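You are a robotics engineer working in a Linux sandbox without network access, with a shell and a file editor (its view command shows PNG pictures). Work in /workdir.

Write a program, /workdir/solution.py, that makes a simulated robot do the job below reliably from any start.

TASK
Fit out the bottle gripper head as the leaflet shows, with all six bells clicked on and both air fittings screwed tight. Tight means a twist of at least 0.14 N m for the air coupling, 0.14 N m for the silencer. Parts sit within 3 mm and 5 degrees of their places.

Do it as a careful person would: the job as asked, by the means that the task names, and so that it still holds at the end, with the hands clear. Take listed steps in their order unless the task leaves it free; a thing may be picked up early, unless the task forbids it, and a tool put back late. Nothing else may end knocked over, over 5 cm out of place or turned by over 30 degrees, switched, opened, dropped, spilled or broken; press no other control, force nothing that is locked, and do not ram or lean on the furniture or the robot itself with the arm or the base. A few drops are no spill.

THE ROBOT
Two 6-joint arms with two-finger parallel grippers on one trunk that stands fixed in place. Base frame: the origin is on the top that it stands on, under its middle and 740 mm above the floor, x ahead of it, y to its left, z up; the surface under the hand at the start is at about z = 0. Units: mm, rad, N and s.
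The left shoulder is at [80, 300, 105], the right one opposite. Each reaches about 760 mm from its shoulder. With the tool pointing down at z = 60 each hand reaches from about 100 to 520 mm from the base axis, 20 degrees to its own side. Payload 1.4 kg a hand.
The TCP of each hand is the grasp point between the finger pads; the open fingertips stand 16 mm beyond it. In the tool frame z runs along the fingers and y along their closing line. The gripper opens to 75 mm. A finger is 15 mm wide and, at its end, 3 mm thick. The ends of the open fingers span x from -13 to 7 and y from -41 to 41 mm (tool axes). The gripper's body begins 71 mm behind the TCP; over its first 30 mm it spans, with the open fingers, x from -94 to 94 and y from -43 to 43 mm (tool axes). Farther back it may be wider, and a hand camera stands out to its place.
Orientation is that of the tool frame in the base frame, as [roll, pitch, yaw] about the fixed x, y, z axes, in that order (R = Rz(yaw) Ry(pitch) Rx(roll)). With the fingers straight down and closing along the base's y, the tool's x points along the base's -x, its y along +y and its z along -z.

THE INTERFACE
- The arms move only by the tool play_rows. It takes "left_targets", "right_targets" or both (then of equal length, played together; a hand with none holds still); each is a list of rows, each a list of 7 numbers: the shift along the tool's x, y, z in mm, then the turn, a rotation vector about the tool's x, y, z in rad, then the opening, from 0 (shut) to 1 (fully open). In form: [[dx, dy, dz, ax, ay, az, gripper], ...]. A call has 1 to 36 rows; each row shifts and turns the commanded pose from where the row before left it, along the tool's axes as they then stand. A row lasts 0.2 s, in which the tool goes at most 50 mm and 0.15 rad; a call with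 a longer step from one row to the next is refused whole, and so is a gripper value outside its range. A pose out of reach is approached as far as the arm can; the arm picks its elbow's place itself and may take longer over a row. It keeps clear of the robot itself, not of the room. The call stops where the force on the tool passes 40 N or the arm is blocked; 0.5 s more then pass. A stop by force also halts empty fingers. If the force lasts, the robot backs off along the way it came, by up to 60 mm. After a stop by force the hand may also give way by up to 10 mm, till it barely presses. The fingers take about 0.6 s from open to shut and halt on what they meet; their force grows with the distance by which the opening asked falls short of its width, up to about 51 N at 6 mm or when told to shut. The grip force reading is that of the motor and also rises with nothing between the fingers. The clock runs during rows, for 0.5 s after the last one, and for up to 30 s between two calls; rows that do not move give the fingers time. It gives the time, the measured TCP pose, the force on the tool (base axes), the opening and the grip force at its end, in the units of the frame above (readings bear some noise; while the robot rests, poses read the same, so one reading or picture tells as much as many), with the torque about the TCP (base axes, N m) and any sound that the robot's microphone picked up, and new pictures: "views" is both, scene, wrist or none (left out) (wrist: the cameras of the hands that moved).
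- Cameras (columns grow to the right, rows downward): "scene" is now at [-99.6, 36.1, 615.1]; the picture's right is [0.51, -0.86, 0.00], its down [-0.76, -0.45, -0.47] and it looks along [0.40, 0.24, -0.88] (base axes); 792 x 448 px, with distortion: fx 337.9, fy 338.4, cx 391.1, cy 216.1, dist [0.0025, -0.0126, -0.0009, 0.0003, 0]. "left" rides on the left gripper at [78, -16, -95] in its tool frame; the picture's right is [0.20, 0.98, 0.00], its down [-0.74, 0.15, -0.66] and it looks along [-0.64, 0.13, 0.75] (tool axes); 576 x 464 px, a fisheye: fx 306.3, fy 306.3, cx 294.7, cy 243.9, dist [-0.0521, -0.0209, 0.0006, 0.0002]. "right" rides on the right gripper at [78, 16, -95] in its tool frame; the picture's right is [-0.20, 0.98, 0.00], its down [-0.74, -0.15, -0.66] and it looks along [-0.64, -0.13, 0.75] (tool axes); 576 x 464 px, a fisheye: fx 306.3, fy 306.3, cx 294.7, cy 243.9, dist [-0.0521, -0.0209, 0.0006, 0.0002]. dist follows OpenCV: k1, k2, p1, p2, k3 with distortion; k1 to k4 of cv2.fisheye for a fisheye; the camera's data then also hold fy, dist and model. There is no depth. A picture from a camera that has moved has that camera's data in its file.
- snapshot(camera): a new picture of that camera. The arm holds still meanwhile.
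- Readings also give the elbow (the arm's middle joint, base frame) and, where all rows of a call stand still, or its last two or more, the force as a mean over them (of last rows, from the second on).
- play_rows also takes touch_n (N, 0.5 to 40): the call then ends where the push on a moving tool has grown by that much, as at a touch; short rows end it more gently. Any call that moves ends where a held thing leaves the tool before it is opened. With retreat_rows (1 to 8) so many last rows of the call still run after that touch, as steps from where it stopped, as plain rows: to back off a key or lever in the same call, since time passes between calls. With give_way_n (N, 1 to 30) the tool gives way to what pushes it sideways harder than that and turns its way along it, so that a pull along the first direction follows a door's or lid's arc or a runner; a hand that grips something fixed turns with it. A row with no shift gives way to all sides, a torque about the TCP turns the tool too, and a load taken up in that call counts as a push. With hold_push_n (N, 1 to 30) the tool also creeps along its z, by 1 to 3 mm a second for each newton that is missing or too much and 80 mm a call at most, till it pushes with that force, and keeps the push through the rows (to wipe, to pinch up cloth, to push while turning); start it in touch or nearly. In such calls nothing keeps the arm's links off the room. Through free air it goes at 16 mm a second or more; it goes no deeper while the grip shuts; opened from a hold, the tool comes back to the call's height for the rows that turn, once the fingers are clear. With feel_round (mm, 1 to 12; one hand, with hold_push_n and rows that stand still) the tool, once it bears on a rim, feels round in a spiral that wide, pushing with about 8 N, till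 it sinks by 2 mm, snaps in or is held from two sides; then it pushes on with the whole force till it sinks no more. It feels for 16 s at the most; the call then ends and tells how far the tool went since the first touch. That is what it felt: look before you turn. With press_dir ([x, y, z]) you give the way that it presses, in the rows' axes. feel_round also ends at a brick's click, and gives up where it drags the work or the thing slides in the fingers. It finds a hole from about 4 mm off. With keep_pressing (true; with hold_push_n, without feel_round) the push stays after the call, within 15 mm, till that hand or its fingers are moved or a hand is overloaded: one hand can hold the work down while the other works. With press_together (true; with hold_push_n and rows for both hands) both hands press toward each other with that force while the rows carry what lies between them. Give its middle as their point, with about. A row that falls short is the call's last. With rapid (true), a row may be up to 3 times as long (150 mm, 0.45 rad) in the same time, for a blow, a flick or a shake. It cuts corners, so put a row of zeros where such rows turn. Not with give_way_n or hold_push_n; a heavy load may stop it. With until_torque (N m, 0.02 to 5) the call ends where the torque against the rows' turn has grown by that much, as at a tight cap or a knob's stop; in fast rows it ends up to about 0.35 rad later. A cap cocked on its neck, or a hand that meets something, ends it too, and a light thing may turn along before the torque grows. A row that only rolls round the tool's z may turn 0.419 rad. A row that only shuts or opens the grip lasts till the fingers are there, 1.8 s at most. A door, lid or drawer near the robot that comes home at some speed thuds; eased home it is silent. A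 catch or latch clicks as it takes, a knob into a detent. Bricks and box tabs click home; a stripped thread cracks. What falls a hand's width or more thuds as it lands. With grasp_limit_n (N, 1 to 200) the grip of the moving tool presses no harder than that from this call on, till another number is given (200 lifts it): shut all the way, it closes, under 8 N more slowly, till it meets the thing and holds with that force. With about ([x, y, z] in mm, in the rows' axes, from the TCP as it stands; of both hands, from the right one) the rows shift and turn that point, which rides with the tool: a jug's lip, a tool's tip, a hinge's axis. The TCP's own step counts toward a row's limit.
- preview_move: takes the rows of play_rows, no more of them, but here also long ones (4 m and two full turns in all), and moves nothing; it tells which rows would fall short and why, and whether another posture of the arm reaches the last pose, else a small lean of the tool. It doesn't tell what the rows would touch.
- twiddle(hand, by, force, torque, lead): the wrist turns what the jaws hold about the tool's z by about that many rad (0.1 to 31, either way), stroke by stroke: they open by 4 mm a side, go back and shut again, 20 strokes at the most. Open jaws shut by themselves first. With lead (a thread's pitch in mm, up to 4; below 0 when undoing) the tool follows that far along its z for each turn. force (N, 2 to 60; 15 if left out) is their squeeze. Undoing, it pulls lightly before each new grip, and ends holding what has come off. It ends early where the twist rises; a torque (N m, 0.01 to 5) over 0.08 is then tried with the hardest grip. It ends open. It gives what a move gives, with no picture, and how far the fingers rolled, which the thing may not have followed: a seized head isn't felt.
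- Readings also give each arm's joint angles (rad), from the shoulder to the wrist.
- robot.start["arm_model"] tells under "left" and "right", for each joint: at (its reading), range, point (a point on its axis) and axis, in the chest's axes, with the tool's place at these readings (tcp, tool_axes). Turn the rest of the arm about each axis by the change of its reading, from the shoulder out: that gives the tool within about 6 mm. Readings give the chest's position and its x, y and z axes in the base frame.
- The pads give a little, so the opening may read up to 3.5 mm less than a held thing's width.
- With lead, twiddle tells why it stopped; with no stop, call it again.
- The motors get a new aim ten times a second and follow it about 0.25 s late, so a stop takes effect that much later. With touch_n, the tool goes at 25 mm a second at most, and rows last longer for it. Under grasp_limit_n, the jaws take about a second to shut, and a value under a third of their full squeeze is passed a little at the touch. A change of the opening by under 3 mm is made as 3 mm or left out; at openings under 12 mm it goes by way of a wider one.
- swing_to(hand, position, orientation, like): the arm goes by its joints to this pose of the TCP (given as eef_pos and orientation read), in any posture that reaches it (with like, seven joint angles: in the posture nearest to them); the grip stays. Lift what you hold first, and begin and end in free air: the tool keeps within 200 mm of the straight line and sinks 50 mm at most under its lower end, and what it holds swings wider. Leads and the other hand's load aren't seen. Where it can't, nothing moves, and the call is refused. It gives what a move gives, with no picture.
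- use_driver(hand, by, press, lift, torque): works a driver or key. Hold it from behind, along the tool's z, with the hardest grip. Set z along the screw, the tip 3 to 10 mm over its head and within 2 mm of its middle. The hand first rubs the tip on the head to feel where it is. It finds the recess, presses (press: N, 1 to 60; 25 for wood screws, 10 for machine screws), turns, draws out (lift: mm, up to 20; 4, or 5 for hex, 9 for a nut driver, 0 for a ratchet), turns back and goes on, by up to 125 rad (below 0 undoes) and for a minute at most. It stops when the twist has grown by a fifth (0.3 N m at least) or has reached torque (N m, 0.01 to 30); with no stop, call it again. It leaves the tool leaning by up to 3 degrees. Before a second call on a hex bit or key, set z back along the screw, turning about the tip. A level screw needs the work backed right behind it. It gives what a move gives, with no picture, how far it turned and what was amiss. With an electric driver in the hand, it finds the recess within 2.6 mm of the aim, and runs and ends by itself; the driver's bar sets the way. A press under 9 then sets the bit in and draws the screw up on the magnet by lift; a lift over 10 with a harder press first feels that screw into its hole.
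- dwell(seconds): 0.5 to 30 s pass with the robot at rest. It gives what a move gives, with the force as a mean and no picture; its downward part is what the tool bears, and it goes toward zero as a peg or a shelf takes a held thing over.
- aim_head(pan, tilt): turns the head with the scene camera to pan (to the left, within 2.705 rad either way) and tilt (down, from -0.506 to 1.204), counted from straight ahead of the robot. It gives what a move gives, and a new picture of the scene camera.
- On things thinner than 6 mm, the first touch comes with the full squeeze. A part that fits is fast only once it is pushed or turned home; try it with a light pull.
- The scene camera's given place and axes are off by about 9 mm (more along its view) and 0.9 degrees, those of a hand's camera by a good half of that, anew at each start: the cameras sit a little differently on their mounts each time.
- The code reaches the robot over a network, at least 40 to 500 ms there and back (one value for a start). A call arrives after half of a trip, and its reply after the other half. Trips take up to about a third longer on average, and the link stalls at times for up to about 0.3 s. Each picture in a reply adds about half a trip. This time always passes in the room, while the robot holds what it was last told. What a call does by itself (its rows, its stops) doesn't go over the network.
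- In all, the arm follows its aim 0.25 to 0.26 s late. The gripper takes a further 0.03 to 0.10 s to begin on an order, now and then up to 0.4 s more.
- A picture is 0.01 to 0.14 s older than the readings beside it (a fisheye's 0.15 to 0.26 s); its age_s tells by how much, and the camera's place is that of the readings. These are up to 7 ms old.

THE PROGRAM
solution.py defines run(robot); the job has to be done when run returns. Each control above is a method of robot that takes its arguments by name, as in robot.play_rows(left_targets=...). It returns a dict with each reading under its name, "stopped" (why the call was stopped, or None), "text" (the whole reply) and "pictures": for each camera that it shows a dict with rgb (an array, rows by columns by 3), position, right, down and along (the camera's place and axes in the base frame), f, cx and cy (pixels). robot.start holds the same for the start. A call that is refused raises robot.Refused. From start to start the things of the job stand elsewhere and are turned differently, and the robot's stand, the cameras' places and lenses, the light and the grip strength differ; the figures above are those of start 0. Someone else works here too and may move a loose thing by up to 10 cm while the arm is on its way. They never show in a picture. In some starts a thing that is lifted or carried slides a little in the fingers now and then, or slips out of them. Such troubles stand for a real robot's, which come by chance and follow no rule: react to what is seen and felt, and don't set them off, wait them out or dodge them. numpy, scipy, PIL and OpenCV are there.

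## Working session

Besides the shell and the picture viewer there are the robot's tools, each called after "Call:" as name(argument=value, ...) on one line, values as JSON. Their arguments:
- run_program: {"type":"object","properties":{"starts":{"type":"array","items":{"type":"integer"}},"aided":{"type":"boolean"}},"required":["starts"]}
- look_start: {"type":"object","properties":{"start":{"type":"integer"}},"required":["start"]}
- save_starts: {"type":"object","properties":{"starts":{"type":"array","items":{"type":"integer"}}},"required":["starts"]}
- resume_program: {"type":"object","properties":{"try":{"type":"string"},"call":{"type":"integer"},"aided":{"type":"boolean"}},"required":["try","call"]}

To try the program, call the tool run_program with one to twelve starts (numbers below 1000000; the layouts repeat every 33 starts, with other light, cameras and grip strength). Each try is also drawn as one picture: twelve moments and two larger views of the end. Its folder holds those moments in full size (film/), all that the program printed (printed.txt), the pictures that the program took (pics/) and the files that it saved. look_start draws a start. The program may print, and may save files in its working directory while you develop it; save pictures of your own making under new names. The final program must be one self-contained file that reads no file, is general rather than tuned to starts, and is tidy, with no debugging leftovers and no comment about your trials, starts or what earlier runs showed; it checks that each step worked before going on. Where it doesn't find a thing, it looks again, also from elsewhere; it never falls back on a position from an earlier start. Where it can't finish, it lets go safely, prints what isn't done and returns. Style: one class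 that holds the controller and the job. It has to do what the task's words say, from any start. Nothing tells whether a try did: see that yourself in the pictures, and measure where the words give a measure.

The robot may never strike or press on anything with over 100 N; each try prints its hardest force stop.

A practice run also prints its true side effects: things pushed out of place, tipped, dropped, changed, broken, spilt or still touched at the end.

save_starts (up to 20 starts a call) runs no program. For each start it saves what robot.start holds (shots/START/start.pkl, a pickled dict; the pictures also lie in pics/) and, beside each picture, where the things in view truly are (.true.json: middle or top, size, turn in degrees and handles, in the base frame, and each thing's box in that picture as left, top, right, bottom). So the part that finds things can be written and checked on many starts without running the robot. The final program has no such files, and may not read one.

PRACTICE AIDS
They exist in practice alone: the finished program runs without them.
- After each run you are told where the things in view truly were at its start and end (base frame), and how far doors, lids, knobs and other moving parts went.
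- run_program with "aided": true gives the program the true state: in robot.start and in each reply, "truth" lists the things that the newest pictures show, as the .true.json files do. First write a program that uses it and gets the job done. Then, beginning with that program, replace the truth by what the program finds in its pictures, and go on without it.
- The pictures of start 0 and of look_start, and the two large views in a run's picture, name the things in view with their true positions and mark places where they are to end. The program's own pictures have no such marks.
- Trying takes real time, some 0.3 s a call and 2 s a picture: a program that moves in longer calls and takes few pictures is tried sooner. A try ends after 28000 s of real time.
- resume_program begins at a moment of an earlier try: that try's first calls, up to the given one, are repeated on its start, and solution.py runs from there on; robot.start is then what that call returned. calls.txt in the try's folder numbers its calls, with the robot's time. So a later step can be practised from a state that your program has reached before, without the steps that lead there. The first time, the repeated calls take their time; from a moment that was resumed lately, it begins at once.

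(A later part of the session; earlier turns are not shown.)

```bash
cd /workdir && cat src/g_job.py
```

```text
    # ------------------------------------------------------------ handling

    def has_room(self, hand, T, opening, room, straight):
        return np.isfinite(self.rate(hand, T[None], opening, room, straight, 0.25)[0])

    def pick(self, plan):
        """Looks at a thing from close by and takes it, if it is about where the plan has it."""
        hand, thing, how, T, opening = plan.hand, plan.thing, plan.how, plan.grip, plan.opening
        kind, planned = thing.kind, thing.pose
        self.rise(hand)
        self.opening[hand] = opening
        self.approach(hand, T, 14, 3 if T[2, 3] < 45 else 4)
        view = self.look(hand)
        if over_plate(self.plate, middle(thing)):
            self.see_plate(view)
        self.survey(view)
        room = self.room(hand, thing)
        fit = fit_part(view, kind, thing.pose, whereabouts(kind, thing.pose, 6), room, 0.15)
        say('  pick', fit and (round(float(fit.score), 2), fit.pose[:3, 3] - planned[:3, 3], int(np.degrees(tilt(fit.pose)))))  #dev
        if convincing(kind, fit, 0.55):
            thing.pose = right_way_up(view, kind, fit.pose)
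        elif thing.distance > 330 or blocked(room, carry(thing.pose, skin(kind)), view.pose[:3, 3]).mean() < 0.7:
            self.lose_track(thing)
            self.survey(view)
            return
        turn = np.cross(planned[:3, 2], thing.pose[:3, 2])
        if np.linalg.norm(thing.pose[:3, 3] - planned[:3, 3]) > 15 or planned[:3, 2] @ thing.pose[:3, 2] < 0.93:
            return
        T = pose(grip_point(how, thing.pose), turn) @ pose(-grip_point(how, planned)) @ T
        if not self.has_room(hand, T, opening, room, 10):
            return
        self.move(hand, [above(T, 14), above(T, 6)], 15)
        self.move(hand, [T])
        self.settle(hand, T, 2.0)
        width = self.grip(hand, how.shut)
        say('  grip', width, self.reply[hand + '_finger_force'], twist(inverse(T) @ self.tool(hand))[:3])  #dev
        if not self.holding(hand) or abs(width - how.squash * how.width) > 4:
            raise RuntimeError(f"the fingers missed a {kind}")
        in_hand = inverse(self.tool(hand)) @ thing.pose
        in_hand = in_hand @ hinge(2, np.arctan2(-in_hand[1, 0], in_hand[1, 1]))
        in_hand[1, 3] -= (inverse(self.tool(hand)) @ T)[1, 3]
        self.held = self.last_taken = Record(kind=kind, pose=in_hand, how=how)
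        self.forget(thing)
        T, away = self.tool(hand), out_from_under(self.plate, middle(thing), PART[kind].radius + 5)
        if away.any():
            self.move(hand, [above(T, 4), pose(away) @ above(T, 6)], 6)
        self.move(hand, [pose(away) @ above(T, 14)])

    def let_go(self, hand, opening, lift):
        """Opens the fingers and lifts them clear."""
        self.held = None
        self.grip(hand, opening)
        self.move(hand, [above(self.tool(hand), lift)])

    def put_down(self, hand, T):
        """Sets the held part on the table at about this tool pose."""
        kind, opening = self.held.kind, barely_open(self.held.how)
        self.approach(hand, T, 14, 3)
        view = self.look(hand)
        self.see_held(view)
        self.survey(view)
        T = above(T, -underside(kind, self.held.pose, T, opening))
        if not self.has_room(hand, T, opening, self.room(hand), 10):
            raise RuntimeError(f"there is no room to set a {kind} down")
        self.move(hand, [above(T, 14), above(T, 6)], 15)
        for _ in range(3):
            self.glide(hand, [above(T, -2)], 4, touch_n=5)
            rep(self, hand, T, 'down')  #dev
            if self.height(hand, T) < 3.5:
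                break
        if self.height(hand, T) > 7:
            raise RuntimeError(f"a {kind} does not come down to the table")
        self.things.append(Record(kind=kind, pose=at_rest(kind, self.tool(hand) @ self.held.pose), distance=300.0))
        self.let_go(hand, opening, 14)

    def set_aside(self, hand):
        """Sets the held part down on a free spot: standing if it can, or else lying."""
        kind, tilts = self.held.kind, tilt(leaning(0.0, LEANS) @ self.held.pose)
        lean = LEANS[np.argmin(tilts if tilts.min() < 0.3 else abs(tilts - np.pi / 2) + 0.3 * abs(LEANS))]
        T = set_downs(kind, self.held.how, self.held.pose, self.free_spots(self.held, [hand]), YAWS[::2], leaning(0.0, lean)).reshape(-1, 4, 4)
        self.put_down(hand, T[np.argmin(self.rate(hand, T, wide_open(self.held.how), self.room(hand), 14))])

    # ------------------------------------------------------------ fitting

    def seating(self, hand, place, plate):
        """The tool's pose for the held part seated: upright and turned as now, or as near to that as there is room for."""
        facts, now = PART[self.held.kind], self.tool(hand) @ self.held.pose
        fix = twist(righted(now) @ inverse(now))[3:]
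        T = np.array([hinge(2, yaw) @ pose(turn=unit(fix) * max(tilt(now) - askew, 0)) @ now
                      for askew in np.linspace(0, facts.askew, 4) for yaw in (0, 0.13, -0.13, 0.26, -0.26)])
        T[:, :3, 3] = carry(plate, place + [0, 0, facts.seat])
        T = T @ inverse(self.held.pose)
        cost = self.rate(hand, T, facts.upright.width + 10, self.room(hand, socket=place), facts.depth + 13, 0.25)
        say('  seating', np.isfinite(cost).argmax(), np.isfinite(cost).sum()) if not np.isfinite(cost[0]) else 0  #dev
        return T[np.isfinite(cost).argmax()] if np.isfinite(cost).any() else None

    def line_up(self, hand, place):
        """Brings the held part over its place by eye; gives the tool's pose for the part seated."""
        facts = PART[self.held.kind]
        for _ in range(3):
            view = self.look(hand)
            plate = self.see_plate(view)
            say('  plate', plate is not None and carry(inverse(self.plate) @ plate, place + [0, 0, 50]) - place - [0, 0, 50])  #dev
            self.see_held(view)
            T = self.seating(hand, place, self.plate if plate is None else plate)
            if T is None:
                self.barred[hand].append(self.angles(hand))
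                raise RuntimeError(f"a {self.held.kind} lies amiss in the fingers")
            miss = twist(inverse(self.tool(hand)) @ above(T, facts.depth + 13))
            if np.linalg.norm(miss[:3]) < 8 and np.linalg.norm(miss[3:]) < 0.1:
                break
            self.move(hand, [above(T, facts.depth + 13)])
        for height in 8, 4, 2.5, 1.5:
            self.move(hand, [above(T, facts.depth + height)])
            if height < 8 and np.linalg.norm((self.tool(hand) - T)[:2, 3]) < 1.2:
                break
        rep(self, hand, above(T, facts.depth + 3), 'over')  #dev
        return T

    def height(self, hand, T):
        return self.tool(hand)[2, 3] - T[2, 3]

    def lower(self, hand, T):
        """Lowers the held part gently into its place; False if it catches on the way."""
        facts = PART[self.held.kind]
        for _ in range(5):
            before = self.height(hand, T)
            self.glide(hand, [above(T, max(facts.rest - 2, min(before, facts.depth) - 22))], 5, touch_n=6)
            rep(self, hand, T, 'lower')  #dev
            if not self.holding(hand) or not facts.rest + 2.5 < self.height(hand, T) < before - 1:
                break
        return self.holding(hand) and self.height(hand, T) < 8

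    def insert(self, hand, place, T):
        """Puts the held part in its place, feeling for the way if it catches; gives the tool's seated pose."""
        kind, facts = self.held.kind, PART[self.held.kind]
        self.approach(hand, T, facts.depth + 13, 2)
        for attempt in range(3):
            T = self.line_up(hand, place)
            if self.lower(hand, T):
                return T
            if (attempt or kind != "pin") and self.holding(hand):
                self.play(hand, rest=4, feel_round=4, hold_push_n=8, press_dir=(-T[2, :3]).tolist())
                say(self.reply['text'][-300:]); rep(self, hand, T, 'felt')  #dev
                if self.height(hand, T) < 8:
                    return above(self.tool(hand), -self.height(hand, T))
            if not self.holding(hand):
                break
            self.move(hand, [above(self.tool(hand), facts.depth + 13 - self.height(hand, T))])
        raise RuntimeError(f"a {kind} does not go in")

    def press(self, hand):
        """Pushes down, harder and harder, till something snaps, and takes the push off again."""
        start, pushed = self.tool(hand), 0.0
        while not self.snapped and pushed < 30 and self.reply[hand + "_wrist_force"][2] < 31:
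            step = 3.0 if pushed else 8.0
            if self.play(hand, [above(self.reading(hand), -step)]):
                return
            pushed += step
            rep(self, hand, start, 'press')  #dev
        self.play(hand, [above(self.reading(hand), pushed + self.height(hand, start))])
        rep(self, hand, start, 'eased')  #dev

    def press_funnel(self, place):
        """Presses the bell on a socket home, with both fingertips in its funnel."""
        ways = [(cost + 20 * (hand != self.working), hand, T) for hand in SIDE for cost, T in zip(*self.fits(hand, "bell", place))]
        cost, hand, T = min(ways, key=lambda way: way[0])
        if not np.isfinite(cost):
            raise RuntimeError("there is no room to press a bell home")
        self.take_over(hand)
        self.opening[hand], over = 36, above(T, 30)
        self.approach(hand, over, 5, 2)
        self.settle(hand, over, 1.2)
        self.glide(hand, [above(over, -30)], 5, touch_n=6)
        rep(self, hand, over, 'funnel')  #dev
        self.press(hand)
        self.move(hand, [above(over, 5)])

    def click(self, hand, place, T):
        """Clicks the held bell on; if the fingers slide on it, presses it home by its funnel."""
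        self.held = None
        self.press(hand)
        self.let_go(hand, PART["bell"].upright.width + 10, PART["bell"].depth + 6 - self.height(hand, T))
        for _ in range(2):
            if not self.snapped:
                self.press_funnel(place)
        return self.snapped

    def tighten(self, hand, poses, idle):
        """Turns on through some poses, one at a time, till the twist shows that the fitting is tight."""
        twists = []
        for T in poses:
            if self.glide(hand, [T]):
                break
            twists.append(self.reply[hand + "_torque"][2] - idle)
            if sum(t > TIGHT for t in twists) >= 2:
                say('  twists', np.array(twists))  #dev
                return True
        say('  twists, all', np.array(twists))  #dev
        return sum(t > 0.7 * TIGHT for t in twists) >= 5

    def screw(self, hand, place, T):
        """Screws the held fitting down in strokes as long as there is room for, and tightens it when it turns stiffly."""
        axis, opening = (T @ self.held.pose)[:3, 3], self.held.how.width + 10
        self.held = None

        def turned(angles, height):
            return hinge(2, angles, axis + [0, 0, height]) @ pose(-axis) @ T

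        angles = np.arange(-16, 17) * 0.132
        poses = turned(angles, 0)
        q = self.aim(hand, poses)
        free = leeway(q) > LEEWAY
        free[free] = clearance(self.room(hand, socket=place), self.balls(hand, poses[free], q[free], opening)) > 4
        last = max([-1, *np.flatnonzero(~free[:15])]) + 1
        stroke = angles[last:min([last + 16, *np.flatnonzero(~free[17:]) + 17])][::-1]
        say('  stroke', stroke[0], stroke[-1])  #dev
        start, total, idle, stiff = 0.0, 0.0, [], False
        self.play(hand, [above(self.reading(hand), -3)])
        while total < 45:
            self.grip(hand, 0, 32 if stiff else 22)
            if stiff:
                steps = np.linspace(start, stroke[-1], 2 * len(stroke) - 1)[2:14]
                if self.tighten(hand, turned(steps, 0), np.clip(np.median(idle or [0.06]), 0, 0.15)):
                    break
                stiff = False
            else:
                stiff = self.glide(hand, turned(stroke[stroke < start], max(3.5 - 0.3 * total, -0.5)), until_torque=0.15)
                rep(self, hand, turned(stroke[-1], 0), 'stroke %.1f' % total)  #dev
                idle += [self.reply[hand + "_torque"][2]] * (not stiff)
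                stiff = stiff or idle[-1] > 0.2
            end = twist(self.tool(hand) @ inverse(T))[5]
            total += max(start - end, 0.3)
            start, height = stroke[0], max(5 - 0.3 * total, 1)
            self.grip(hand, opening)
            self.move(hand, turned(np.r_[stroke[(stroke > end) & (stroke < start)][::-1], start], height))
            self.settle(hand, turned(start, height), 1.5)
        self.let_go(hand, opening, 40)
        return total < 45

    def release(self, hand):
        """Lets go of a part in its socket; a finger in a sleeve opens wide only once it is well over the pin."""
        facts = PART[self.held.kind]
        self.let_go(hand, facts.upright.width + 8, 15)
        self.let_go(hand, facts.upright.width + 22, facts.depth - 8)
        return True

    def perch(self, view, kind, place):
        """The pose in which a picture shows a part at its place, counted from its seat; None if it is not there."""
        plate = self.see_plate(view)
        base, level = (self.plate if plate is None else plate) @ pose(place), PART[kind].seat
        if kind == "pin":
            blue = colour_masks(view)["pin"]
            stem = pixels(view, carry(base, [(0, 0, level + z) for z in range(24, 35)]))
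            rim = pixels(view, carry(base, circle(22, RIM_TOP, 36)))
            say('  sits', lookup(blue, stem).mean(), lookup(blue, rim).mean())  #dev
            return np.eye(4) if lookup(blue, stem).mean() > 0.6 and lookup(blue, rim).mean() < 0.13 else None
        fits = [fit_part(view, kind, above(base, level + proud), spread([1.2, 1.2, 4], degrees),
                         screens=[(PORT.get(kind, SOCKET), np.array([0, 0, -level - proud]))])
                for proud, degrees in (((1, 4), (11, 6)) if kind == "sleeve" else ((1, 1.5),))]
        fit = max(filter(None, fits), key=lambda fit: fit.score + 0.04 * (fit is fits[0]), default=None)
        say('  sits', fit and (round(float(fit.score), 2), twist(inverse(above(base, level)) @ fit.pose) * [1, 1, 1, 57, 57, 57]))  #dev
        return inverse(above(base, level)) @ fit.pose if fit and fit.score > 0.5 else None

    def tamp(self, place, perch):
        """Pushes a cocked sleeve home by the top of its rim, with the tips of the shut fingers; False if out of reach."""
        rim = np.r_[-17.3 * unit(perch[:2, 2]), PART["sleeve"].height]
        seat = self.seat("sleeve", place)
        start, end = carry(seat @ perch, rim), carry(seat, rim - [0, 0, 3])
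        tips = (leaning(YAWS, LEANS[2:, None]) @ pose((0, 0, PAD - 15))).reshape(-1, 4, 4)
        costs = {hand: self.rate(hand, pose(end) @ tips, 0, self.room(hand, socket=place), 26, 0.4) for hand in SIDE}
        hand = min(SIDE, key=lambda hand: costs[hand].min() + 20 * (hand != self.working))
        if not np.isfinite(costs[hand].min()):
            return False
        self.take_over(hand)
        self.opening[hand] = 0
        first, last = pose([start, end]) @ tips[costs[hand].argmin()]
        self.approach(hand, first, 14, 2)
        self.settle(hand, above(first, 4), 1.2)
        self.glide(hand, [first, last], 3, touch_n=12)
        rep(self, hand, last, 'tamp')  #dev
        self.move(hand, [above(self.tool(hand), 12)])
        self.opening[hand] = 27
        self.move(hand, self.ascents(hand, self.tool(hand)[None], 0)[0, 4:5])
        return True

    def sits(self, view, kind, place):
        """Whether a picture shows a part in its place, after pushing it home if it is a cocked sleeve."""
        T = self.perch(view, kind, place)
        for _ in range(3):
            if kind == "sleeve" and T is not None and misfit(T) > 0.55 and self.tamp(place, T):
                T = self.perch(self.look(self.working), kind, place)
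        return T is not None and misfit(T) < (0.55 if kind == "bell" and not self.snapped else 0.9)

    def inspect_place(self, place):
        return self.inspect(carry(self.plate, place + [0, 0, 100])) or self.look(self.working)

    def things_at(self, kind, place):
        """The parts of a kind that are taken for loose, but lie in or on a place."""
        spot = carry(self.plate, place)
        return [thing for thing in self.things if thing.kind == kind and np.linalg.norm((middle(thing) - spot)[:2]) < 30]

    def tick_off(self, kind, place):
        """Counts a part as mounted."""
        if kind in PORTS:
            self.fitted.append(kind)
        else:
            self.stages[[socket is place for socket in SOCKETS].index(True)] += 1
        self.forget(*self.things_at(kind, place))
        self.patience = PATIENCE

    def mount(self, hand, place, T):
        """Puts the held part in its place, makes it fast and checks it."""
        kind, self.snapped = self.held.kind, False
        T = self.insert(hand, place, T)
        fast = self.screw(hand, place, T) if kind in PORTS else self.click(hand, place, T) if kind == "bell" else self.release(hand)
        if not (fast and (self.sits(self.look(self.working), kind, place) or self.sits(self.inspect_place(place), kind, place))):
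            if not (fast and kind in PORTS):
                raise RuntimeError(f"a {kind} does not sit fast in its place")
            print(f"Not done for sure: the {kind} is tight, but is not seen to sit right.")
        self.tick_off(kind, place)

    # ------------------------------------------------------------ the leaflet's steps

    def dropped_in(self, kind, places):
        """Looks whether parts have fallen into some open sockets, sees them home, and counts them."""
        count = len(self.open_places(kind))
        for place in places if kind in LAYERS else ():
            view = self.inspect_place(place)
            if kind == "bell":
                T = self.perch(view, kind, place)
                if T is None or tilt(right_way_up(view, kind, self.seat(kind, place) @ T)) > 0.1:
                    continue
                self.forget(*self.things_at(kind, place))
                self.snapped = False
                self.press_funnel(place)
                view = self.look(self.working)
            if self.sits(view, kind, place):
                self.tick_off(kind, place)
        return len(self.open_places(kind)) < count

    def next_plan(self, kind):
        """The next carry, with its hand at work; it is planned anew after a hand has been calibrated."""
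        while True:
            plan = self.plan(kind)
            hands = [plan.hand] if plan else [hand for hand in SIDE if hand not in self.calibrated]
            fresh = any(hand not in self.calibrated for hand in hands)
            for hand in hands:
                self.take_over(hand)
            if not fresh:
                return plan

    def advance(self, kind):
        """Does one carry toward mounting a part of this kind, or looks for one."""
        self.search()
        if self.dropped_in(kind, [place for place in self.open_places(kind) if self.things_at(kind, place)]):
            return
        checkpoint(self)  #dev
        plan = self.next_plan(kind)
        if plan is None:
            say(kind, 'no plan, missing', self.missing(kind)); things(self)  #dev
            self.forget(*[thing for thing in self.things if thing.kind == kind])
            self.dropped_in(kind, self.open_places(kind))
            self.park()
            self.unseen[:] = 1
            self.barred = {hand: [] for hand in SIDE}
            self.patience -= 5
            return
        say(kind, plan.hand, 'cost %.1f' % plan.cost, plan.thing.pose[:3, 3].round(), int(np.degrees(tilt(plan.thing.pose))), '->', plan.goal[:3, 3].round() if plan.place is None else plan.place, 'lean', int(np.degrees(np.arccos(-plan.grip[2, 2]))), 'w', plan.how.width, 't', self.reply['time'])  #dev
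        try:
            self.pick(plan)
        finally:
            if not self.held:
                self.failures.append(Record(kind=kind, pose=plan.thing.pose))
                if self.tries(plan.thing) > 1:
                    self.lose_track(plan.thing)
        if self.held and plan.place is None:
            self.put_down(plan.hand, plan.goal)
        elif self.held:
            self.mount(plan.hand, plan.place, plan.goal)

    def recover(self):
        """After a mishap: lifts the hand clear, and sets down what it has or looks for what it has lost."""
        hand = self.working
        self.play(hand, rest=2)
        if self.held and not self.holding(hand):
            self.held = None
            self.unseen[:] = 0.5
        if not self.held:
            self.grip(hand, self.reply[hand + "_width"] + 12)
        near = self.tool(hand)[:3, 3] * [1, 1, 0]
        clear = above(self.tool(hand), 25)
        if clear[2, 3] < CRUISING and leeway(self.aim(hand, clear)) > 0:
            self.glide(hand, [clear])
        self.rise(hand)
        if not self.held and self.last_taken and self.grip(hand, self.last_taken.how.shut) > self.opening[hand] + 1.2:
            self.held = self.last_taken
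        if self.held:
            self.set_aside(hand)
        else:
            self.grip(hand, 45)
            self.suspect(near, 150, 2.0)
            self.inspect(near)
        self.search()
        if self.last_taken and self.missing(self.last_taken.kind) > 0:
            self.dropped_in(self.last_taken.kind, self.open_places(self.last_taken.kind))

    def attempt(self, step, *arguments):
        """Does a step, after recovering from the last one if that went amiss."""
        try:
            if self.troubled and self.working and self.leaflet is not None:
                self.recover()
            self.troubled = False
            step(*arguments)
        except (RuntimeError, ValueError, self.robot.Refused) as mishap:
            isinstance(mishap, ValueError) and say('!! ', _tb.format_exc())  #dev
            print("Trying again:", mishap)
            self.troubled = True

    def persist(self, step):
        """Tries a step till it goes well, a few times at most."""
        for _ in range(4):
            self.attempt(step)
            if not self.troubled:
                return True
        return False

    def fit_all(self, kind):
        """Mounts all parts of a kind; False if that fails time and again."""
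        self.patience = PATIENCE
        while self.open_places(kind) and self.patience > 0:
            self.patience -= 1
            self.attempt(self.advance, kind)
        return not self.open_places(kind)

    def work(self):
        undone = list(PART)
        if self.persist(self.find_workplace):
            things(self)  #dev
            while undone and self.fit_all(undone[0]):
                undone.pop(0)
            self.persist(self.park)
        print("Not done: " + ", ".join(undone) if undone else "The head is fitted out.")
```

```bash
cd /workdir && cat src/e_job.py
```

```text
# ---------------------------------------------------------------- the job


class Job:
    """The controller of both arms, what it knows of the table, and the leaflet's steps.

    A step that goes amiss raises RuntimeError; the part is then let go, looked for and tried again."""

    def __init__(self, robot):
        self.robot, self.reply = robot, robot.start
        self.errors = {hand: ARM_MEAN.copy() for hand in SIDE}
        self.doubt = {hand: np.diag(ARM_SPREAD ** 2) for hand in SIDE}
        self.sightings = {hand: [] for hand in SIDE}
        self.opening = {hand: FULL_OPENING for hand in SIDE}
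        self.barred = {hand: [] for hand in SIDE}
        self.head_error = np.eye(4)
        self.plate = self.leaflet = self.spots = self.unseen = None
        self.working = self.held = self.last_taken = None
        self.calibrated, self.things, self.failures, self.fitted = [], [], [], []
        self.stages = [0] * len(SOCKETS)
        self.snapped = self.troubled = False
        self.patience = PATIENCE
        self.random = np.random.default_rng(0)

    # ------------------------------------------------------------ moving

    def reading(self, hand):
        return pose(self.reply[hand + "_eef_pos"], Rotation.from_euler("xyz", self.reply[hand + "_orientation"]).as_rotvec())

    def angles(self, hand):
        read = np.delete(self.reply[hand + "_joint angles"], 2)
        exact = joints(hand, self.reading(hand))
        return exact if abs(exact - read).max() < 0.03 else read

    def tool(self, hand):
        """Where the tool truly is."""
        return true_tool(hand, self.angles(hand), self.errors[hand])

    def aim(self, hand, T):
        """The joint readings at which the tool truly has the pose(s) T."""
        true = joints(hand, inverse(footing(hand, self.errors[hand])) @ T)
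        return true - sagging(hand, true - self.errors[hand][:6], self.errors[hand])

    def play(self, hand, poses=(), rest=0, **options):
        """Plays rows through poses as the arm reads them, then rests; tells why it stopped, if it did."""
        path = [self.reading(hand), *poses]
        steps = [twist(inverse(A) @ B) for A, B in zip(path, path[1:])] + [np.zeros(6)] * rest
        rows = [[*step.tolist(), self.opening[hand] / FULL_OPENING] for step in steps]
        for first in range(0, len(rows), 36):
            self.reply = self.robot.play_rows(**{hand + "_targets": rows[first:first + 36]}, **options)
            self.snapped |= "snap" in str(self.reply.get("heard"))
            if self.reply["stopped"]:
                return self.reply["stopped"]
        if "would meet" in self.reply["text"] and np.linalg.norm((self.reading(hand) - path[-1])[:3, 3]) > 5:
            self.barred[hand].append(joints(hand, path[-1]))
            raise RuntimeError("the robot is in its own way")

    def glide(self, hand, targets, step=25.0, **options):
        """Goes through true poses in straight lines, slowly when the arm is stretched; tells why it stopped, if it did."""
        q = self.aim(hand, np.array(targets))
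        if leeway(q).min() < 0:
            raise RuntimeError("a pose is out of reach")
        poses, step = [self.reading(hand)], min(step, 4 + 100 * min(slack(q).min(), slack(self.angles(hand))))
        for T in links(hand, q)[-1]:
            poses += between(poses[-1], T, step)
        return self.play(hand, poses[1:], **options)

    def move(self, hand, targets, step=25.0):
        """Glides through free air."""
        if self.glide(hand, targets, step):
            raise RuntimeError("a move was stopped: " + self.reply["stopped"])

    def settle(self, hand, T, tolerance=0.6):
        """Makes up for what the soft joints fall short of a pose."""
        for _ in range(4):
            miss = twist(inverse(self.tool(hand)) @ T)
            if max(np.linalg.norm(miss[:3]), 50 * np.linalg.norm(miss[3:])) > tolerance:
                self.move(hand, [T])

    def grip(self, hand, opening, squeeze=200):
        """Opens or shuts the fingers and tells how wide they stand."""
        self.opening[hand] = min(opening, FULL_OPENING)
        self.play(hand, rest=1, grasp_limit_n=squeeze)
        return self.reply[hand + "_width"]

    def rise(self, hand):
        """Lifts the tool to its cruising height."""
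        T = self.tool(hand)
        if T[2, 3] < CRUISING - 10:
            self.move(hand, self.ascents(hand, T[None], 0, 0.04)[0, 3:], 35)

    def swing(self, hand, goal):
        """Goes to joint angles at cruising height: straight, or tucked in where something is in the way."""
        self.rise(hand)
        start = self.angles(hand)
        first, last = (np.r_[q[0], TUCKED[1:5], q[5]] for q in (start, goal))
        routes = [[goal], [(start + goal + first + last) / 4, goal], [(first + last) / 2, goal], [first, last, goal]]
        best, room = None, None if self.leaflet is None else self.room(hand)
        for route in routes if room else routes[-1:]:
            q = np.vstack([joint_line(hand, a, b, 27 if self.held else 44) for a, b in zip([start] + route, route)])
            gap = np.inf
            if room:
                balls = self.balls(hand, true_tool(hand, q, self.errors[hand]), q)
                gap = min(clearance(room, balls).min(), (balls[..., 2] - balls[..., 3]).min() - 55)
            if best is None or gap > best[0] + 2:
                best = gap, q
            if gap > 18:
                break
        if self.play(hand, links(hand, best[1])[-1]):
            raise RuntimeError("a swing was stopped: " + self.reply["stopped"])

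    def park(self):
        if self.working:
            self.swing(self.working, PARKED)
            self.working = None

    def take_over(self, hand):
        """Lets this hand work, calibrated, with the other one out of the way."""
        if self.working != hand:
            self.park()
            self.working = hand
        if hand not in self.calibrated:
            self.calibrate(hand)
            self.calibrated.append(hand)

    def approach(self, hand, T, straight, level):
        """Goes over a pose and comes down to one of the levels of its ascent."""
        path = self.ascents(hand, T[None], straight)[0]
        self.swing(hand, self.aim(hand, path[-1]))
        self.move(hand, path[level:-1][::-1], 30)

    # ------------------------------------------------------------ room to move

    def room(self, hand, *without, socket=None):
        """What this hand has to keep clear of, leaving out some loose things and one socket or port."""
        on_plate = [(*place[:2], *post) for place, stage in zip(SOCKETS, self.stages) if place is not socket for post in STACKS[stage]]
        on_plate += [(*place[:2], 16, 0, 88 if kind in self.fitted else STUD_TOP) for kind, place in PORTS.items() if place is not socket]
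        posts = np.array(FEET + on_plate, float)
        posts[:, :2] = posts[:, :2] @ self.plate[:2, :2].T + self.plate[:2, 3]
        loose = [part_posts(thing.kind, thing.pose) for thing in self.things if not any(thing is w for w in without)]
        shift = np.r_[self.errors[hand][6:8], 0, 0, 0]
        feet, body = own_body(hand)
        return Record(plate=self.plate, leaflet=self.leaflet, posts=np.vstack([posts, feet + shift, *loose]),
                      balls=body + shift[:4], socket=socket)

    def balls(self, hand, T, q, opening=None, loaded=True):
        """The hand, what it holds and its forearm, at tool poses and joint angles."""
        own = gripper_balls(hand, max(self.opening[hand], self.reply[hand + "_width"]) if opening is None else opening)
        if self.held and loaded:
            own = np.vstack([own, moved(self.held.pose, part_balls(self.held.kind))])
        return np.concatenate([moved(T, own), arm_balls(hand, q)], -2)

    def ascents(self, hand, T, straight, margin=LEEWAY):
        """Six levels from each tool pose up to cruising height: three straight up, the others drawn
        in or out, or leant outward, as far as the arm demands."""
        z = T[:, 2, 3]
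        look, top = np.maximum(LOOKING - z, straight), np.maximum(CRUISING - z, straight)
        path = np.repeat(T[:, None], 6, 1)
        path[:, :, 2, 3] += np.column_stack([0 * z, 0 * z + straight / 2, 0 * z + straight, look, (look + top) / 2, top])
        inward = unit((shoulder(hand) - T[:, :3, 3]) * [1, 1, 0])
        which, level = np.nonzero(np.broadcast_to(np.arange(6) > 2, path.shape[:2]))
        margin += 0.04
        for _ in range(16):
            q = self.aim(hand, path[which, level])
            far, bent = slack(q) < margin, q[:, 3] > JOINT_HIGH[3] - margin
            near = elbow_room(q) < margin
            turn = pose(turn=0.06 * bent[:, None] * np.cross((0, 0, 1), inward[which]))
            path[which, level, :3, :3] = turn[:, :3, :3] @ path[which, level, :3, :3]
            path[which, level, :3, 3] += 10 * (1 * (far & ~bent) - near)[:, None] * inward[which]
            which, level = which[far | bent | near], level[far | bent | near]
            if not len(which):
                break
        return path

    def rate(self, hand, T, opening, room, straight, caution=1.0):
        """The cost of coming down to each tool pose; infinite where there is no reach or no room."""
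        cost = np.full(len(T), np.inf)
        near = np.flatnonzero(leeway(self.aim(hand, T)) > caution * LEEWAY)
        if len(near):
            path = self.ascents(hand, T[near], straight)
            q = self.aim(hand, path.reshape(-1, 4, 4)).reshape(-1, 6, 6)
            reached = leeway(q).min(1) > caution * LEEWAY
            for posture in self.barred[hand]:
                reached &= np.linalg.norm((q - posture) * [1, 1, 1, 0.5, 0.5, 0.3], axis=2).min(1) > 0.15
            near, path, q = near[reached], path[reached], q[reached]
        if len(near):
            balls = self.balls(hand, path.reshape(-1, 4, 4), q.reshape(-1, 6), opening, room.socket is None)
            gap = clearance(room, balls).reshape(-1, 6).min(1)
            lean = np.arccos(-T[near, 2, 2].clip(-1, 1)) * np.sign(-T[near, 2, 0])
            cramped = np.where(gap > 4 * caution - 1, np.maximum(27 / (abs(gap) + 2) - 1.5, 0), np.inf)
            gap = body_gap(hand, q[:, ::2].reshape(-1, 6), opening).reshape(-1, 3).min(1)
            hugging = np.where(gap > 33 * caution - 10, np.maximum(40 - gap, 0) / 5, np.inf)
            cost[near] = (cramped ** 2 + hugging ** 2 + ((lean - 0.12) / 0.35) ** 2
                          + (np.maximum(0.3 - leeway(q[:, :3]).min(1), 0) / 0.15) ** 2
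                          + (q[:, 0, 5] / 1.8) ** 2 + ((q[:, 0, 4] - np.pi / 2) / 0.6) ** 2)
        return cost

    # ------------------------------------------------------------ seeing

    def plate_edges(self):
        return plate_model(self.stages, self.fitted)

    def look(self, hand):
        """A picture of this hand's camera, with the fingers taken out."""
        self.play(hand, rest=1, views="wrist")
        view, width = develop(self.reply["pictures"][hand]), self.reply[hand + "_width"]
        view.hand, view.angles = hand, self.angles(hand)
        if not self.held and sum(s.angles is None for s in self.sightings[hand]) < 6:
            fit = locate(view, finger_model(width), inverse(camera_mount(hand, self.errors[hand])), spread(4.5, 0.4))
            if fit and fit.score > 0.8:
                self.learn(hand, None, fit)
        view.pose = self.tool(hand) @ camera_mount(hand, self.errors[hand])
        cover_gripper(view, self.tool(hand), width)
        return view

    def see_plate(self, view):
        """Finds the plate in a hand camera's picture, learns from it, and gives its pose as seen from there."""
        hand, free = view.hand, view.free.copy()
        if self.held:
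            cover_part(view.free, view, self.held.kind, self.tool(hand) @ self.held.pose, 5)

        def expected(errors):
            return inverse(true_tool(hand, view.angles, errors) @ camera_mount(hand, errors)) @ self.plate

        guess, lever = expected(self.errors[hand]), inverse(self.plate) @ self.tool(hand)
        J = np.column_stack([twist(inverse(guess) @ expected(self.errors[hand] + 1e-4 * d)) / 1e-4 for d in np.eye(22)])
        covariance = 2 * J @ self.doubt[hand] @ J.T + seen_from(lever, spread(1.2, 0.35))
        fit = locate(view, self.plate_edges(), guess, covariance)
        view.free = free
        if not fit or fit.count < 120 or fit.score < 0.5 or fit.surprise > 6:
            return None
        self.learn(hand, view.angles, fit, seen_from(lever, spread(0.35, 0.1)))
        view.pose = self.tool(hand) @ camera_mount(hand, self.errors[hand])
        return view.pose @ fit.pose

    def learn(self, hand, angles, fit, noise=spread(0.5, 0.3)):
        """Adds a sighting of the plate at these joint angles, or of the fingers, and fits the arm's errors anew."""
        covariance = inverse(fit.information + inverse(spread(30, 10)))
        self.sightings[hand].append(Record(angles=angles, undo=inverse(fit.pose @ untwist(covariance @ fit.pull)),
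                                           whiten=inverse(np.linalg.cholesky(covariance + noise))))
        sightings = self.sightings[hand]
        of_plate = np.array([s.angles is not None for s in sightings])
        q = np.array([PARKED if s.angles is None else s.angles for s in sightings])
        undo, whiten = np.array([s.undo for s in sightings]), np.array([s.whiten for s in sightings])

        def misses(x):
            errors = ARM_MEAN + x * ARM_SPREAD
            in_tool = np.where(of_plate[:, None, None], inverse(true_tool(hand, q, errors)) @ self.plate, np.eye(4))
            return np.einsum("nij,nj->ni", whiten, twist(undo @ inverse(camera_mount(hand, errors)) @ in_tool))

        x = (self.errors[hand] - ARM_MEAN) / ARM_SPREAD
        for robust in (0, 1, 1):
            r = misses(x)
            J = np.stack([(misses(x + 1e-3 * d) - r) / 1e-3 for d in np.eye(22)], -1)
            weight = 1 / (1 + robust * (r ** 2).sum(1) / 15)
            normal = np.einsum("n,nij,nik->jk", weight, J, J) + np.eye(22)
            x = x - np.linalg.solve(normal, np.einsum("n,nij,ni->j", weight, J, r) + x)
        self.errors[hand], self.doubt[hand] = ARM_MEAN + x * ARM_SPREAD, inverse(normal) * np.outer(ARM_SPREAD, ARM_SPREAD)

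    def outlooks(self, hand, spot, farthest, lowest):
        """Random postures in which the camera has a free view of a spot, and its distances."""
        bearing = -SIDE[hand] * np.arctan2(*(spot - shoulder(hand))[1::-1])
        q = self.random.uniform((bearing - 1.2, -0.9, 0.5, 0.3, 0.9, -1.9), (bearing + 1.2, 1.2, 2.7, 1.38, 2.25, 1.9), (90000, 6))
        T = true_tool(hand, q, self.errors[hand])
        cameras, room = T @ camera_mount(hand, self.errors[hand]), self.room(hand)
        x, y, z = np.einsum("nij,ni->jn", cameras[:, :3, :3], spot - cameras[:, :3, 3])
        usable = np.flatnonzero((abs(x) < 0.35 * z) & (abs(y + 0.38 * z) < 0.25 * z) & (z < farthest) & (leeway(q) > 0.15)
                                & (T[:, 2, 3] > lowest) & (T[:, 2, 2] < -0.72))
        if len(usable):
            usable = usable[clearance(room, self.balls(hand, T[usable], q[usable])) > 35]
        usable = [k for k in usable if not blocked(room, spot[None], cameras[k, :3, 3])[0]]
        return q[usable], z[usable]

    def calibrate(self, hand):
        """Looks at the plate from postures as unlike each other as may be."""
        found = [self.outlooks(hand, spot, 420, CRUISING - 5) for spot in carry(self.plate, [(0, y, 100) for y in (-80, 0, 80)])]
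        q, distance = map(np.concatenate, zip(*found))
        novelty, seen = 1 / (1 + abs(q[:, 5]) + abs(q[:, 4] - np.pi / 2)), 0
        for turn in range(12 if len(q) else 0):
            best = np.argmax(novelty / (distance + 50) ** 1.3)
            self.swing(hand, q[best])
            view = self.look(hand)
            if self.see_plate(view) is not None:
                seen += 1
                self.survey(view)
            if seen == 6:
                return
            apart = np.linalg.norm((q - q[best]) * [1.5, 1, 1, 1, 1.5, 0.7], axis=1)
            novelty = np.minimum(novelty, apart) if turn else apart
        raise RuntimeError(f"the {hand} hand's camera does not find the plate")

    def overlook(self, pan, pitch=1.1):
        """A picture of the scene camera, with the arms taken out, set right by the plate where that shows."""
        self.reply = self.robot.aim_head(pan=float(pan), tilt=pitch)
        view = develop(self.reply["pictures"]["scene"])
        given, view.hand = view.pose, None
        view.pose = given @ self.head_error
        for hand in SIDE:
            cover_balls(view, arm_balls(hand, self.angles(hand), np.linspace(-1.4, 1.1, 21)))
            cover_balls(view, moved(self.tool(hand), gripper_balls(hand, FULL_OPENING)))
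        cover_balls(view, MAST[:14])
        if self.plate is None:
            fit = find_plate(view)
            if fit and fit.score > 0.55:
                T = given @ fit.pose
                self.plate = hinge(2, np.arctan2(T[1, 0], T[0, 0]), T[:3, 3] * [1, 1, 0])
        else:
            fit = locate(view, self.plate_edges(), inverse(view.pose) @ self.plate, spread(4, 0.4))
        if fit and fit.score > 0.55 and fit.count > 300:
            view.pose = self.plate @ inverse(fit.pose)
            self.head_error = inverse(given) @ view.pose
        return view

    def find_workplace(self):
        """Parks both arms and finds the plate, the leaflet and the parts."""
        for self.working in SIDE:
            self.swing(self.working, PARKED)
        self.working = None
        for pan in self.reply["head pan, tilt"][0], 0.0, 0.6, -0.6, 1.2, -1.2:
            view = self.overlook(pan, 0.95)
            fit = self.plate is not None and find_leaflet(view, self.plate)
            if fit and fit.score > 0.5:
                self.leaflet = view.pose @ fit.pose
                spots = bench_spots(self.plate, 35, 30) + [0, 0, 20]
                spots = spots[clearance(self.room("left"), np.insert(spots, 3, 0, 1)[:, None]) > 12]
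                self.spots = np.vstack([spots, carry(self.plate, [(0, y, 70) for y in (-124, -41, 41, 124)])])
                self.unseen = np.ones(len(self.spots))
                self.survey(view)
                return
        raise RuntimeError("the plate and its leaflet are not to be seen")

    def survey(self, view):
        """Brings the list of loose things up to date with what a picture shows."""
        free, eye = view.free.copy(), view.pose[:3, 3]
        self.blank_out(view)
        view.patches, view.reach = colour_masks(view), 400 if view.hand else 1200
        coloured = np.any(list(view.patches.values()), 0)
        uv = pixels(view, self.spots)
        shown = np.all([lookup(view.free, uv + nudge) for nudge in product((8, -8), repeat=2)], 0)
        shown &= (np.linalg.norm(self.spots - eye, axis=1) < view.reach) & ~blocked(self.room("left"), self.spots, eye)
        self.unseen[shown] *= 0.25
        fixtures = [place + np.vstack([circle(19, 35), circle(19, STUD_TOP)]) for place in PORTS.values()]
        fixtures += [place + circle(23, RIM_TOP) for place, stage in zip(SOCKETS, self.stages) if stage]
        for points, mask in product(fixtures, view.patches.values()):
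            cover(mask, pixels(view, carry(self.plate, points)), 2)
        doubted = []
        for thing in sorted(self.things, key=lambda thing: np.linalg.norm(thing.pose[:3, 3] - eye)):
            height, radius = PART[thing.kind].mark
            mark = carry(thing.pose, (0, 0, height))
            uv = pixels(view, mark + self.random.uniform(-0.5, 0.5, (60, 3)) * radius)
            shown, room = lookup(view.free, uv), self.room("left", thing)
            if np.linalg.norm(mark - eye) < view.reach and shown.mean() >= 0.5:
                fit = fit_part(view, thing.kind, thing.pose, whereabouts(thing.kind, thing.pose, 6), room)
                if convincing(thing.kind, fit, 0.6):
                    self.note(view, thing, fit.pose)
                elif not resting(thing.kind, thing.pose):
                    if view.hand and np.linalg.norm(mark - eye) < 300 and not blocked(room, mark[None], eye)[0]:
                        self.lose_track(thing)
                elif shown.all() and not blocked(room, mark[None], eye)[0]:
                    doubted.append((thing, mark, not lookup(coloured, uv).any()))
        for kind in "bell", "coupling", "sleeve", "pin", "silencer":
            for _ in range(2):
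                if not sum(self.discover(view, kind, centre, area) for centre, area in blobs(view.patches[kind], 15)):
                    break
        for thing, mark, gone in doubted:
            if gone or self.missing(thing.kind) < 0:
                self.forget(thing)
                self.suspect(mark, 130)
        view.free = free

    def blank_out(self, view):
        """Takes the leaflet, the mounted parts and the held one out of a picture."""
        board = carry(self.leaflet, leaflet_corners())
        board = np.vstack([np.linspace(board[k], board[k - 1], 12) for k in range(4)])
        ahead = carry(inverse(view.pose), board)[:, 2] > 0
        if ahead.sum() > 2:
            cv2.fillPoly(view.free.view(np.uint8), [np.rint(pixels(view, board[ahead])).astype(np.int32)], 0)
        held = [(self.held.kind, self.tool(self.working) @ self.held.pose)] if self.held else []
        for kind, T in self.mounted() + held:
            if carry(inverse(view.pose), T[:3, 3])[2] > 0:
                cover_part(view.free, view, kind, T, 4)

    def note(self, view, thing, T):
        """Takes in a sighting of a thing, unless it has been seen there from much closer."""
        distance = np.linalg.norm((T - view.pose)[:3, 3])
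        if distance < 1.5 * thing.distance or np.linalg.norm((T - thing.pose)[:3, 3]) > 12:
            thing.pose, thing.distance = T, distance
        self.unseen[np.linalg.norm(self.spots - middle(thing), axis=1) < PART[thing.kind].radius + 15] = 0
        for mask in view.patches.values():
            cover_part(mask, view, thing.kind, T)

    def discover(self, view, kind, centre, area):
        """Tries a coloured patch for a part. One that has gone astray may also lie on the plate or lean on
        something, and takes a close look."""
        height, radius = PART[kind].mark
        mark, astray = ground(view, centre, height)[0], bool(self.last_taken) and self.missing(kind) > 0
        distance = np.linalg.norm(mark - view.pose[:3, 3])
        share = area / (np.pi * (view.focal[0] * radius / distance) ** 2)
        if not (distance < view.reach and 0.12 < share < 8 and inland(self.plate, mark) > 0):
            return False
        if over_plate(self.plate, mark) and not astray:
            return False
        twin = min(self.things, key=lambda thing: np.linalg.norm(middle(thing) - mark), default=None)
        room, fit = self.room("left", twin if twin and twin.kind == kind else None), None
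        if share > 0.3 and (view.hand or not self.last_taken):
            fit = identify(view, kind, centre, 5 + 0.4 * radius * max(share - 1, 0), room)
        if astray and view.hand and distance < 330 and not (fit and fit.score > 0.72):
            anyhow = tumbled(view, kind, centre, room)
            say('  tumbled', kind, fit and round(float(fit.score), 2), anyhow and (round(float(anyhow.score), 2), anyhow.pose[:3, 3].round(), int(np.degrees(tilt(anyhow.pose)))))  #dev
            fit = anyhow if anyhow and anyhow.score > max(0.68, fit.score + 0.15 if fit else 0) else fit
        if convincing(kind, fit, 0.62):
            new = Record(kind=kind, pose=fit.pose, distance=np.inf)
            self.forget(*[thing for thing in self.things if alike(thing, new)])
            self.things.append(new)
            self.note(view, new, fit.pose)
            return True
        if self.missing(kind) > 0 and not (twin and np.linalg.norm(middle(twin) - mark) < 25):
            self.suspect(mark, 40, 2.0)
            self.suspect(ground(view, centre, 70)[0], 45, 2.0 * astray)
        return False

    def forget(self, *gone):
        self.things = [thing for thing in self.things if not any(thing is other for other in gone)]

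    def lose_track(self, thing):
        """Gives up what is believed of a thing, to look for it afresh."""
        self.forget(thing)
        self.suspect(middle(thing), 60, 2.0)

    def suspect(self, point, radius, urge=1.0):
        """Marks the bench round a point as worth a look."""
        near = np.linalg.norm((self.spots - point)[:, :2], axis=1) < radius
        self.unseen[near] = np.maximum(self.unseen[near], urge)

    def seat(self, kind, place):
        return self.plate @ pose(place + [0, 0, PART[kind].seat])

    def mounted(self):
        """Kind and pose of all that sits on the plate."""
        places = [(kind, place) for place, stage in zip(SOCKETS, self.stages) for kind in LAYERS[:stage]]
        places += [(kind, PORTS[kind]) for kind in self.fitted]
        return [(kind, self.seat(kind, place)) for kind, place in places]

    def missing(self, kind):
        """How many parts of this kind are neither mounted, nor held, nor known to be loose."""
        needed = sum(stage <= LAYERS.index(kind) for stage in self.stages) if kind in LAYERS else kind not in self.fitted
        return needed - sum(thing.kind == kind for thing in [*self.things, self.held] if thing)

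    def inspect(self, spot):
        """Surveys a spot from a new side, with the nearer hand that gets a free view of it, and gives the picture."""
        hands = sorted(SIDE, key=lambda hand: np.linalg.norm(spot - shoulder(hand)) - 150 * (hand == self.working))
        for hand, lowest in product(hands, (CRUISING - 5, 90)):
            q, distance = self.outlooks(hand, spot, 370, lowest)
            if len(q):
                self.take_over(hand)
                awkward = distance / 100 + abs(q[:, 5]) / 2 + abs(q[:, 4] - np.pi / 2)
                self.swing(hand, q[np.argmin(awkward + 2 * np.exp(-((q - self.angles(hand)) ** 2).sum(1)))])
                view = self.look(hand)
                if np.linalg.norm(spot - self.plate[:3, 3]) < 250:
                    self.see_plate(view)
                self.survey(view)
                return view

    def search(self):
        """Looks for parts that are not accounted for, where the bench has been seen least: from above,
        then with the hands' cameras."""
        apart = np.linalg.norm(self.spots[:, None] - self.spots, axis=2)
        pans, inspected = [], np.zeros(len(self.spots), bool)
        for _ in range(30):
            self.unseen[inspected] = 0
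            if self.unseen.max() < 0.3 or all(self.missing(kind) <= 0 for kind in PART):
                return
            k = np.argmax(self.unseen * (np.exp(-(apart / 70) ** 2) @ self.unseen + 10 * self.unseen))
            pan = np.clip(np.arctan2(self.spots[k, 1], self.spots[k, 0] + 160), -1.3, 1.3)
            say('search', self.spots[k].round(), self.unseen[k], {k: self.missing(k) for k in PART if self.missing(k)})  #dev
            if all(abs(pan - other) > 0.7 for other in pans):
                pans.append(pan)
                self.survey(self.overlook(pan))
            else:
                self.inspect(self.spots[k])
                inspected |= apart[k] < 55
```

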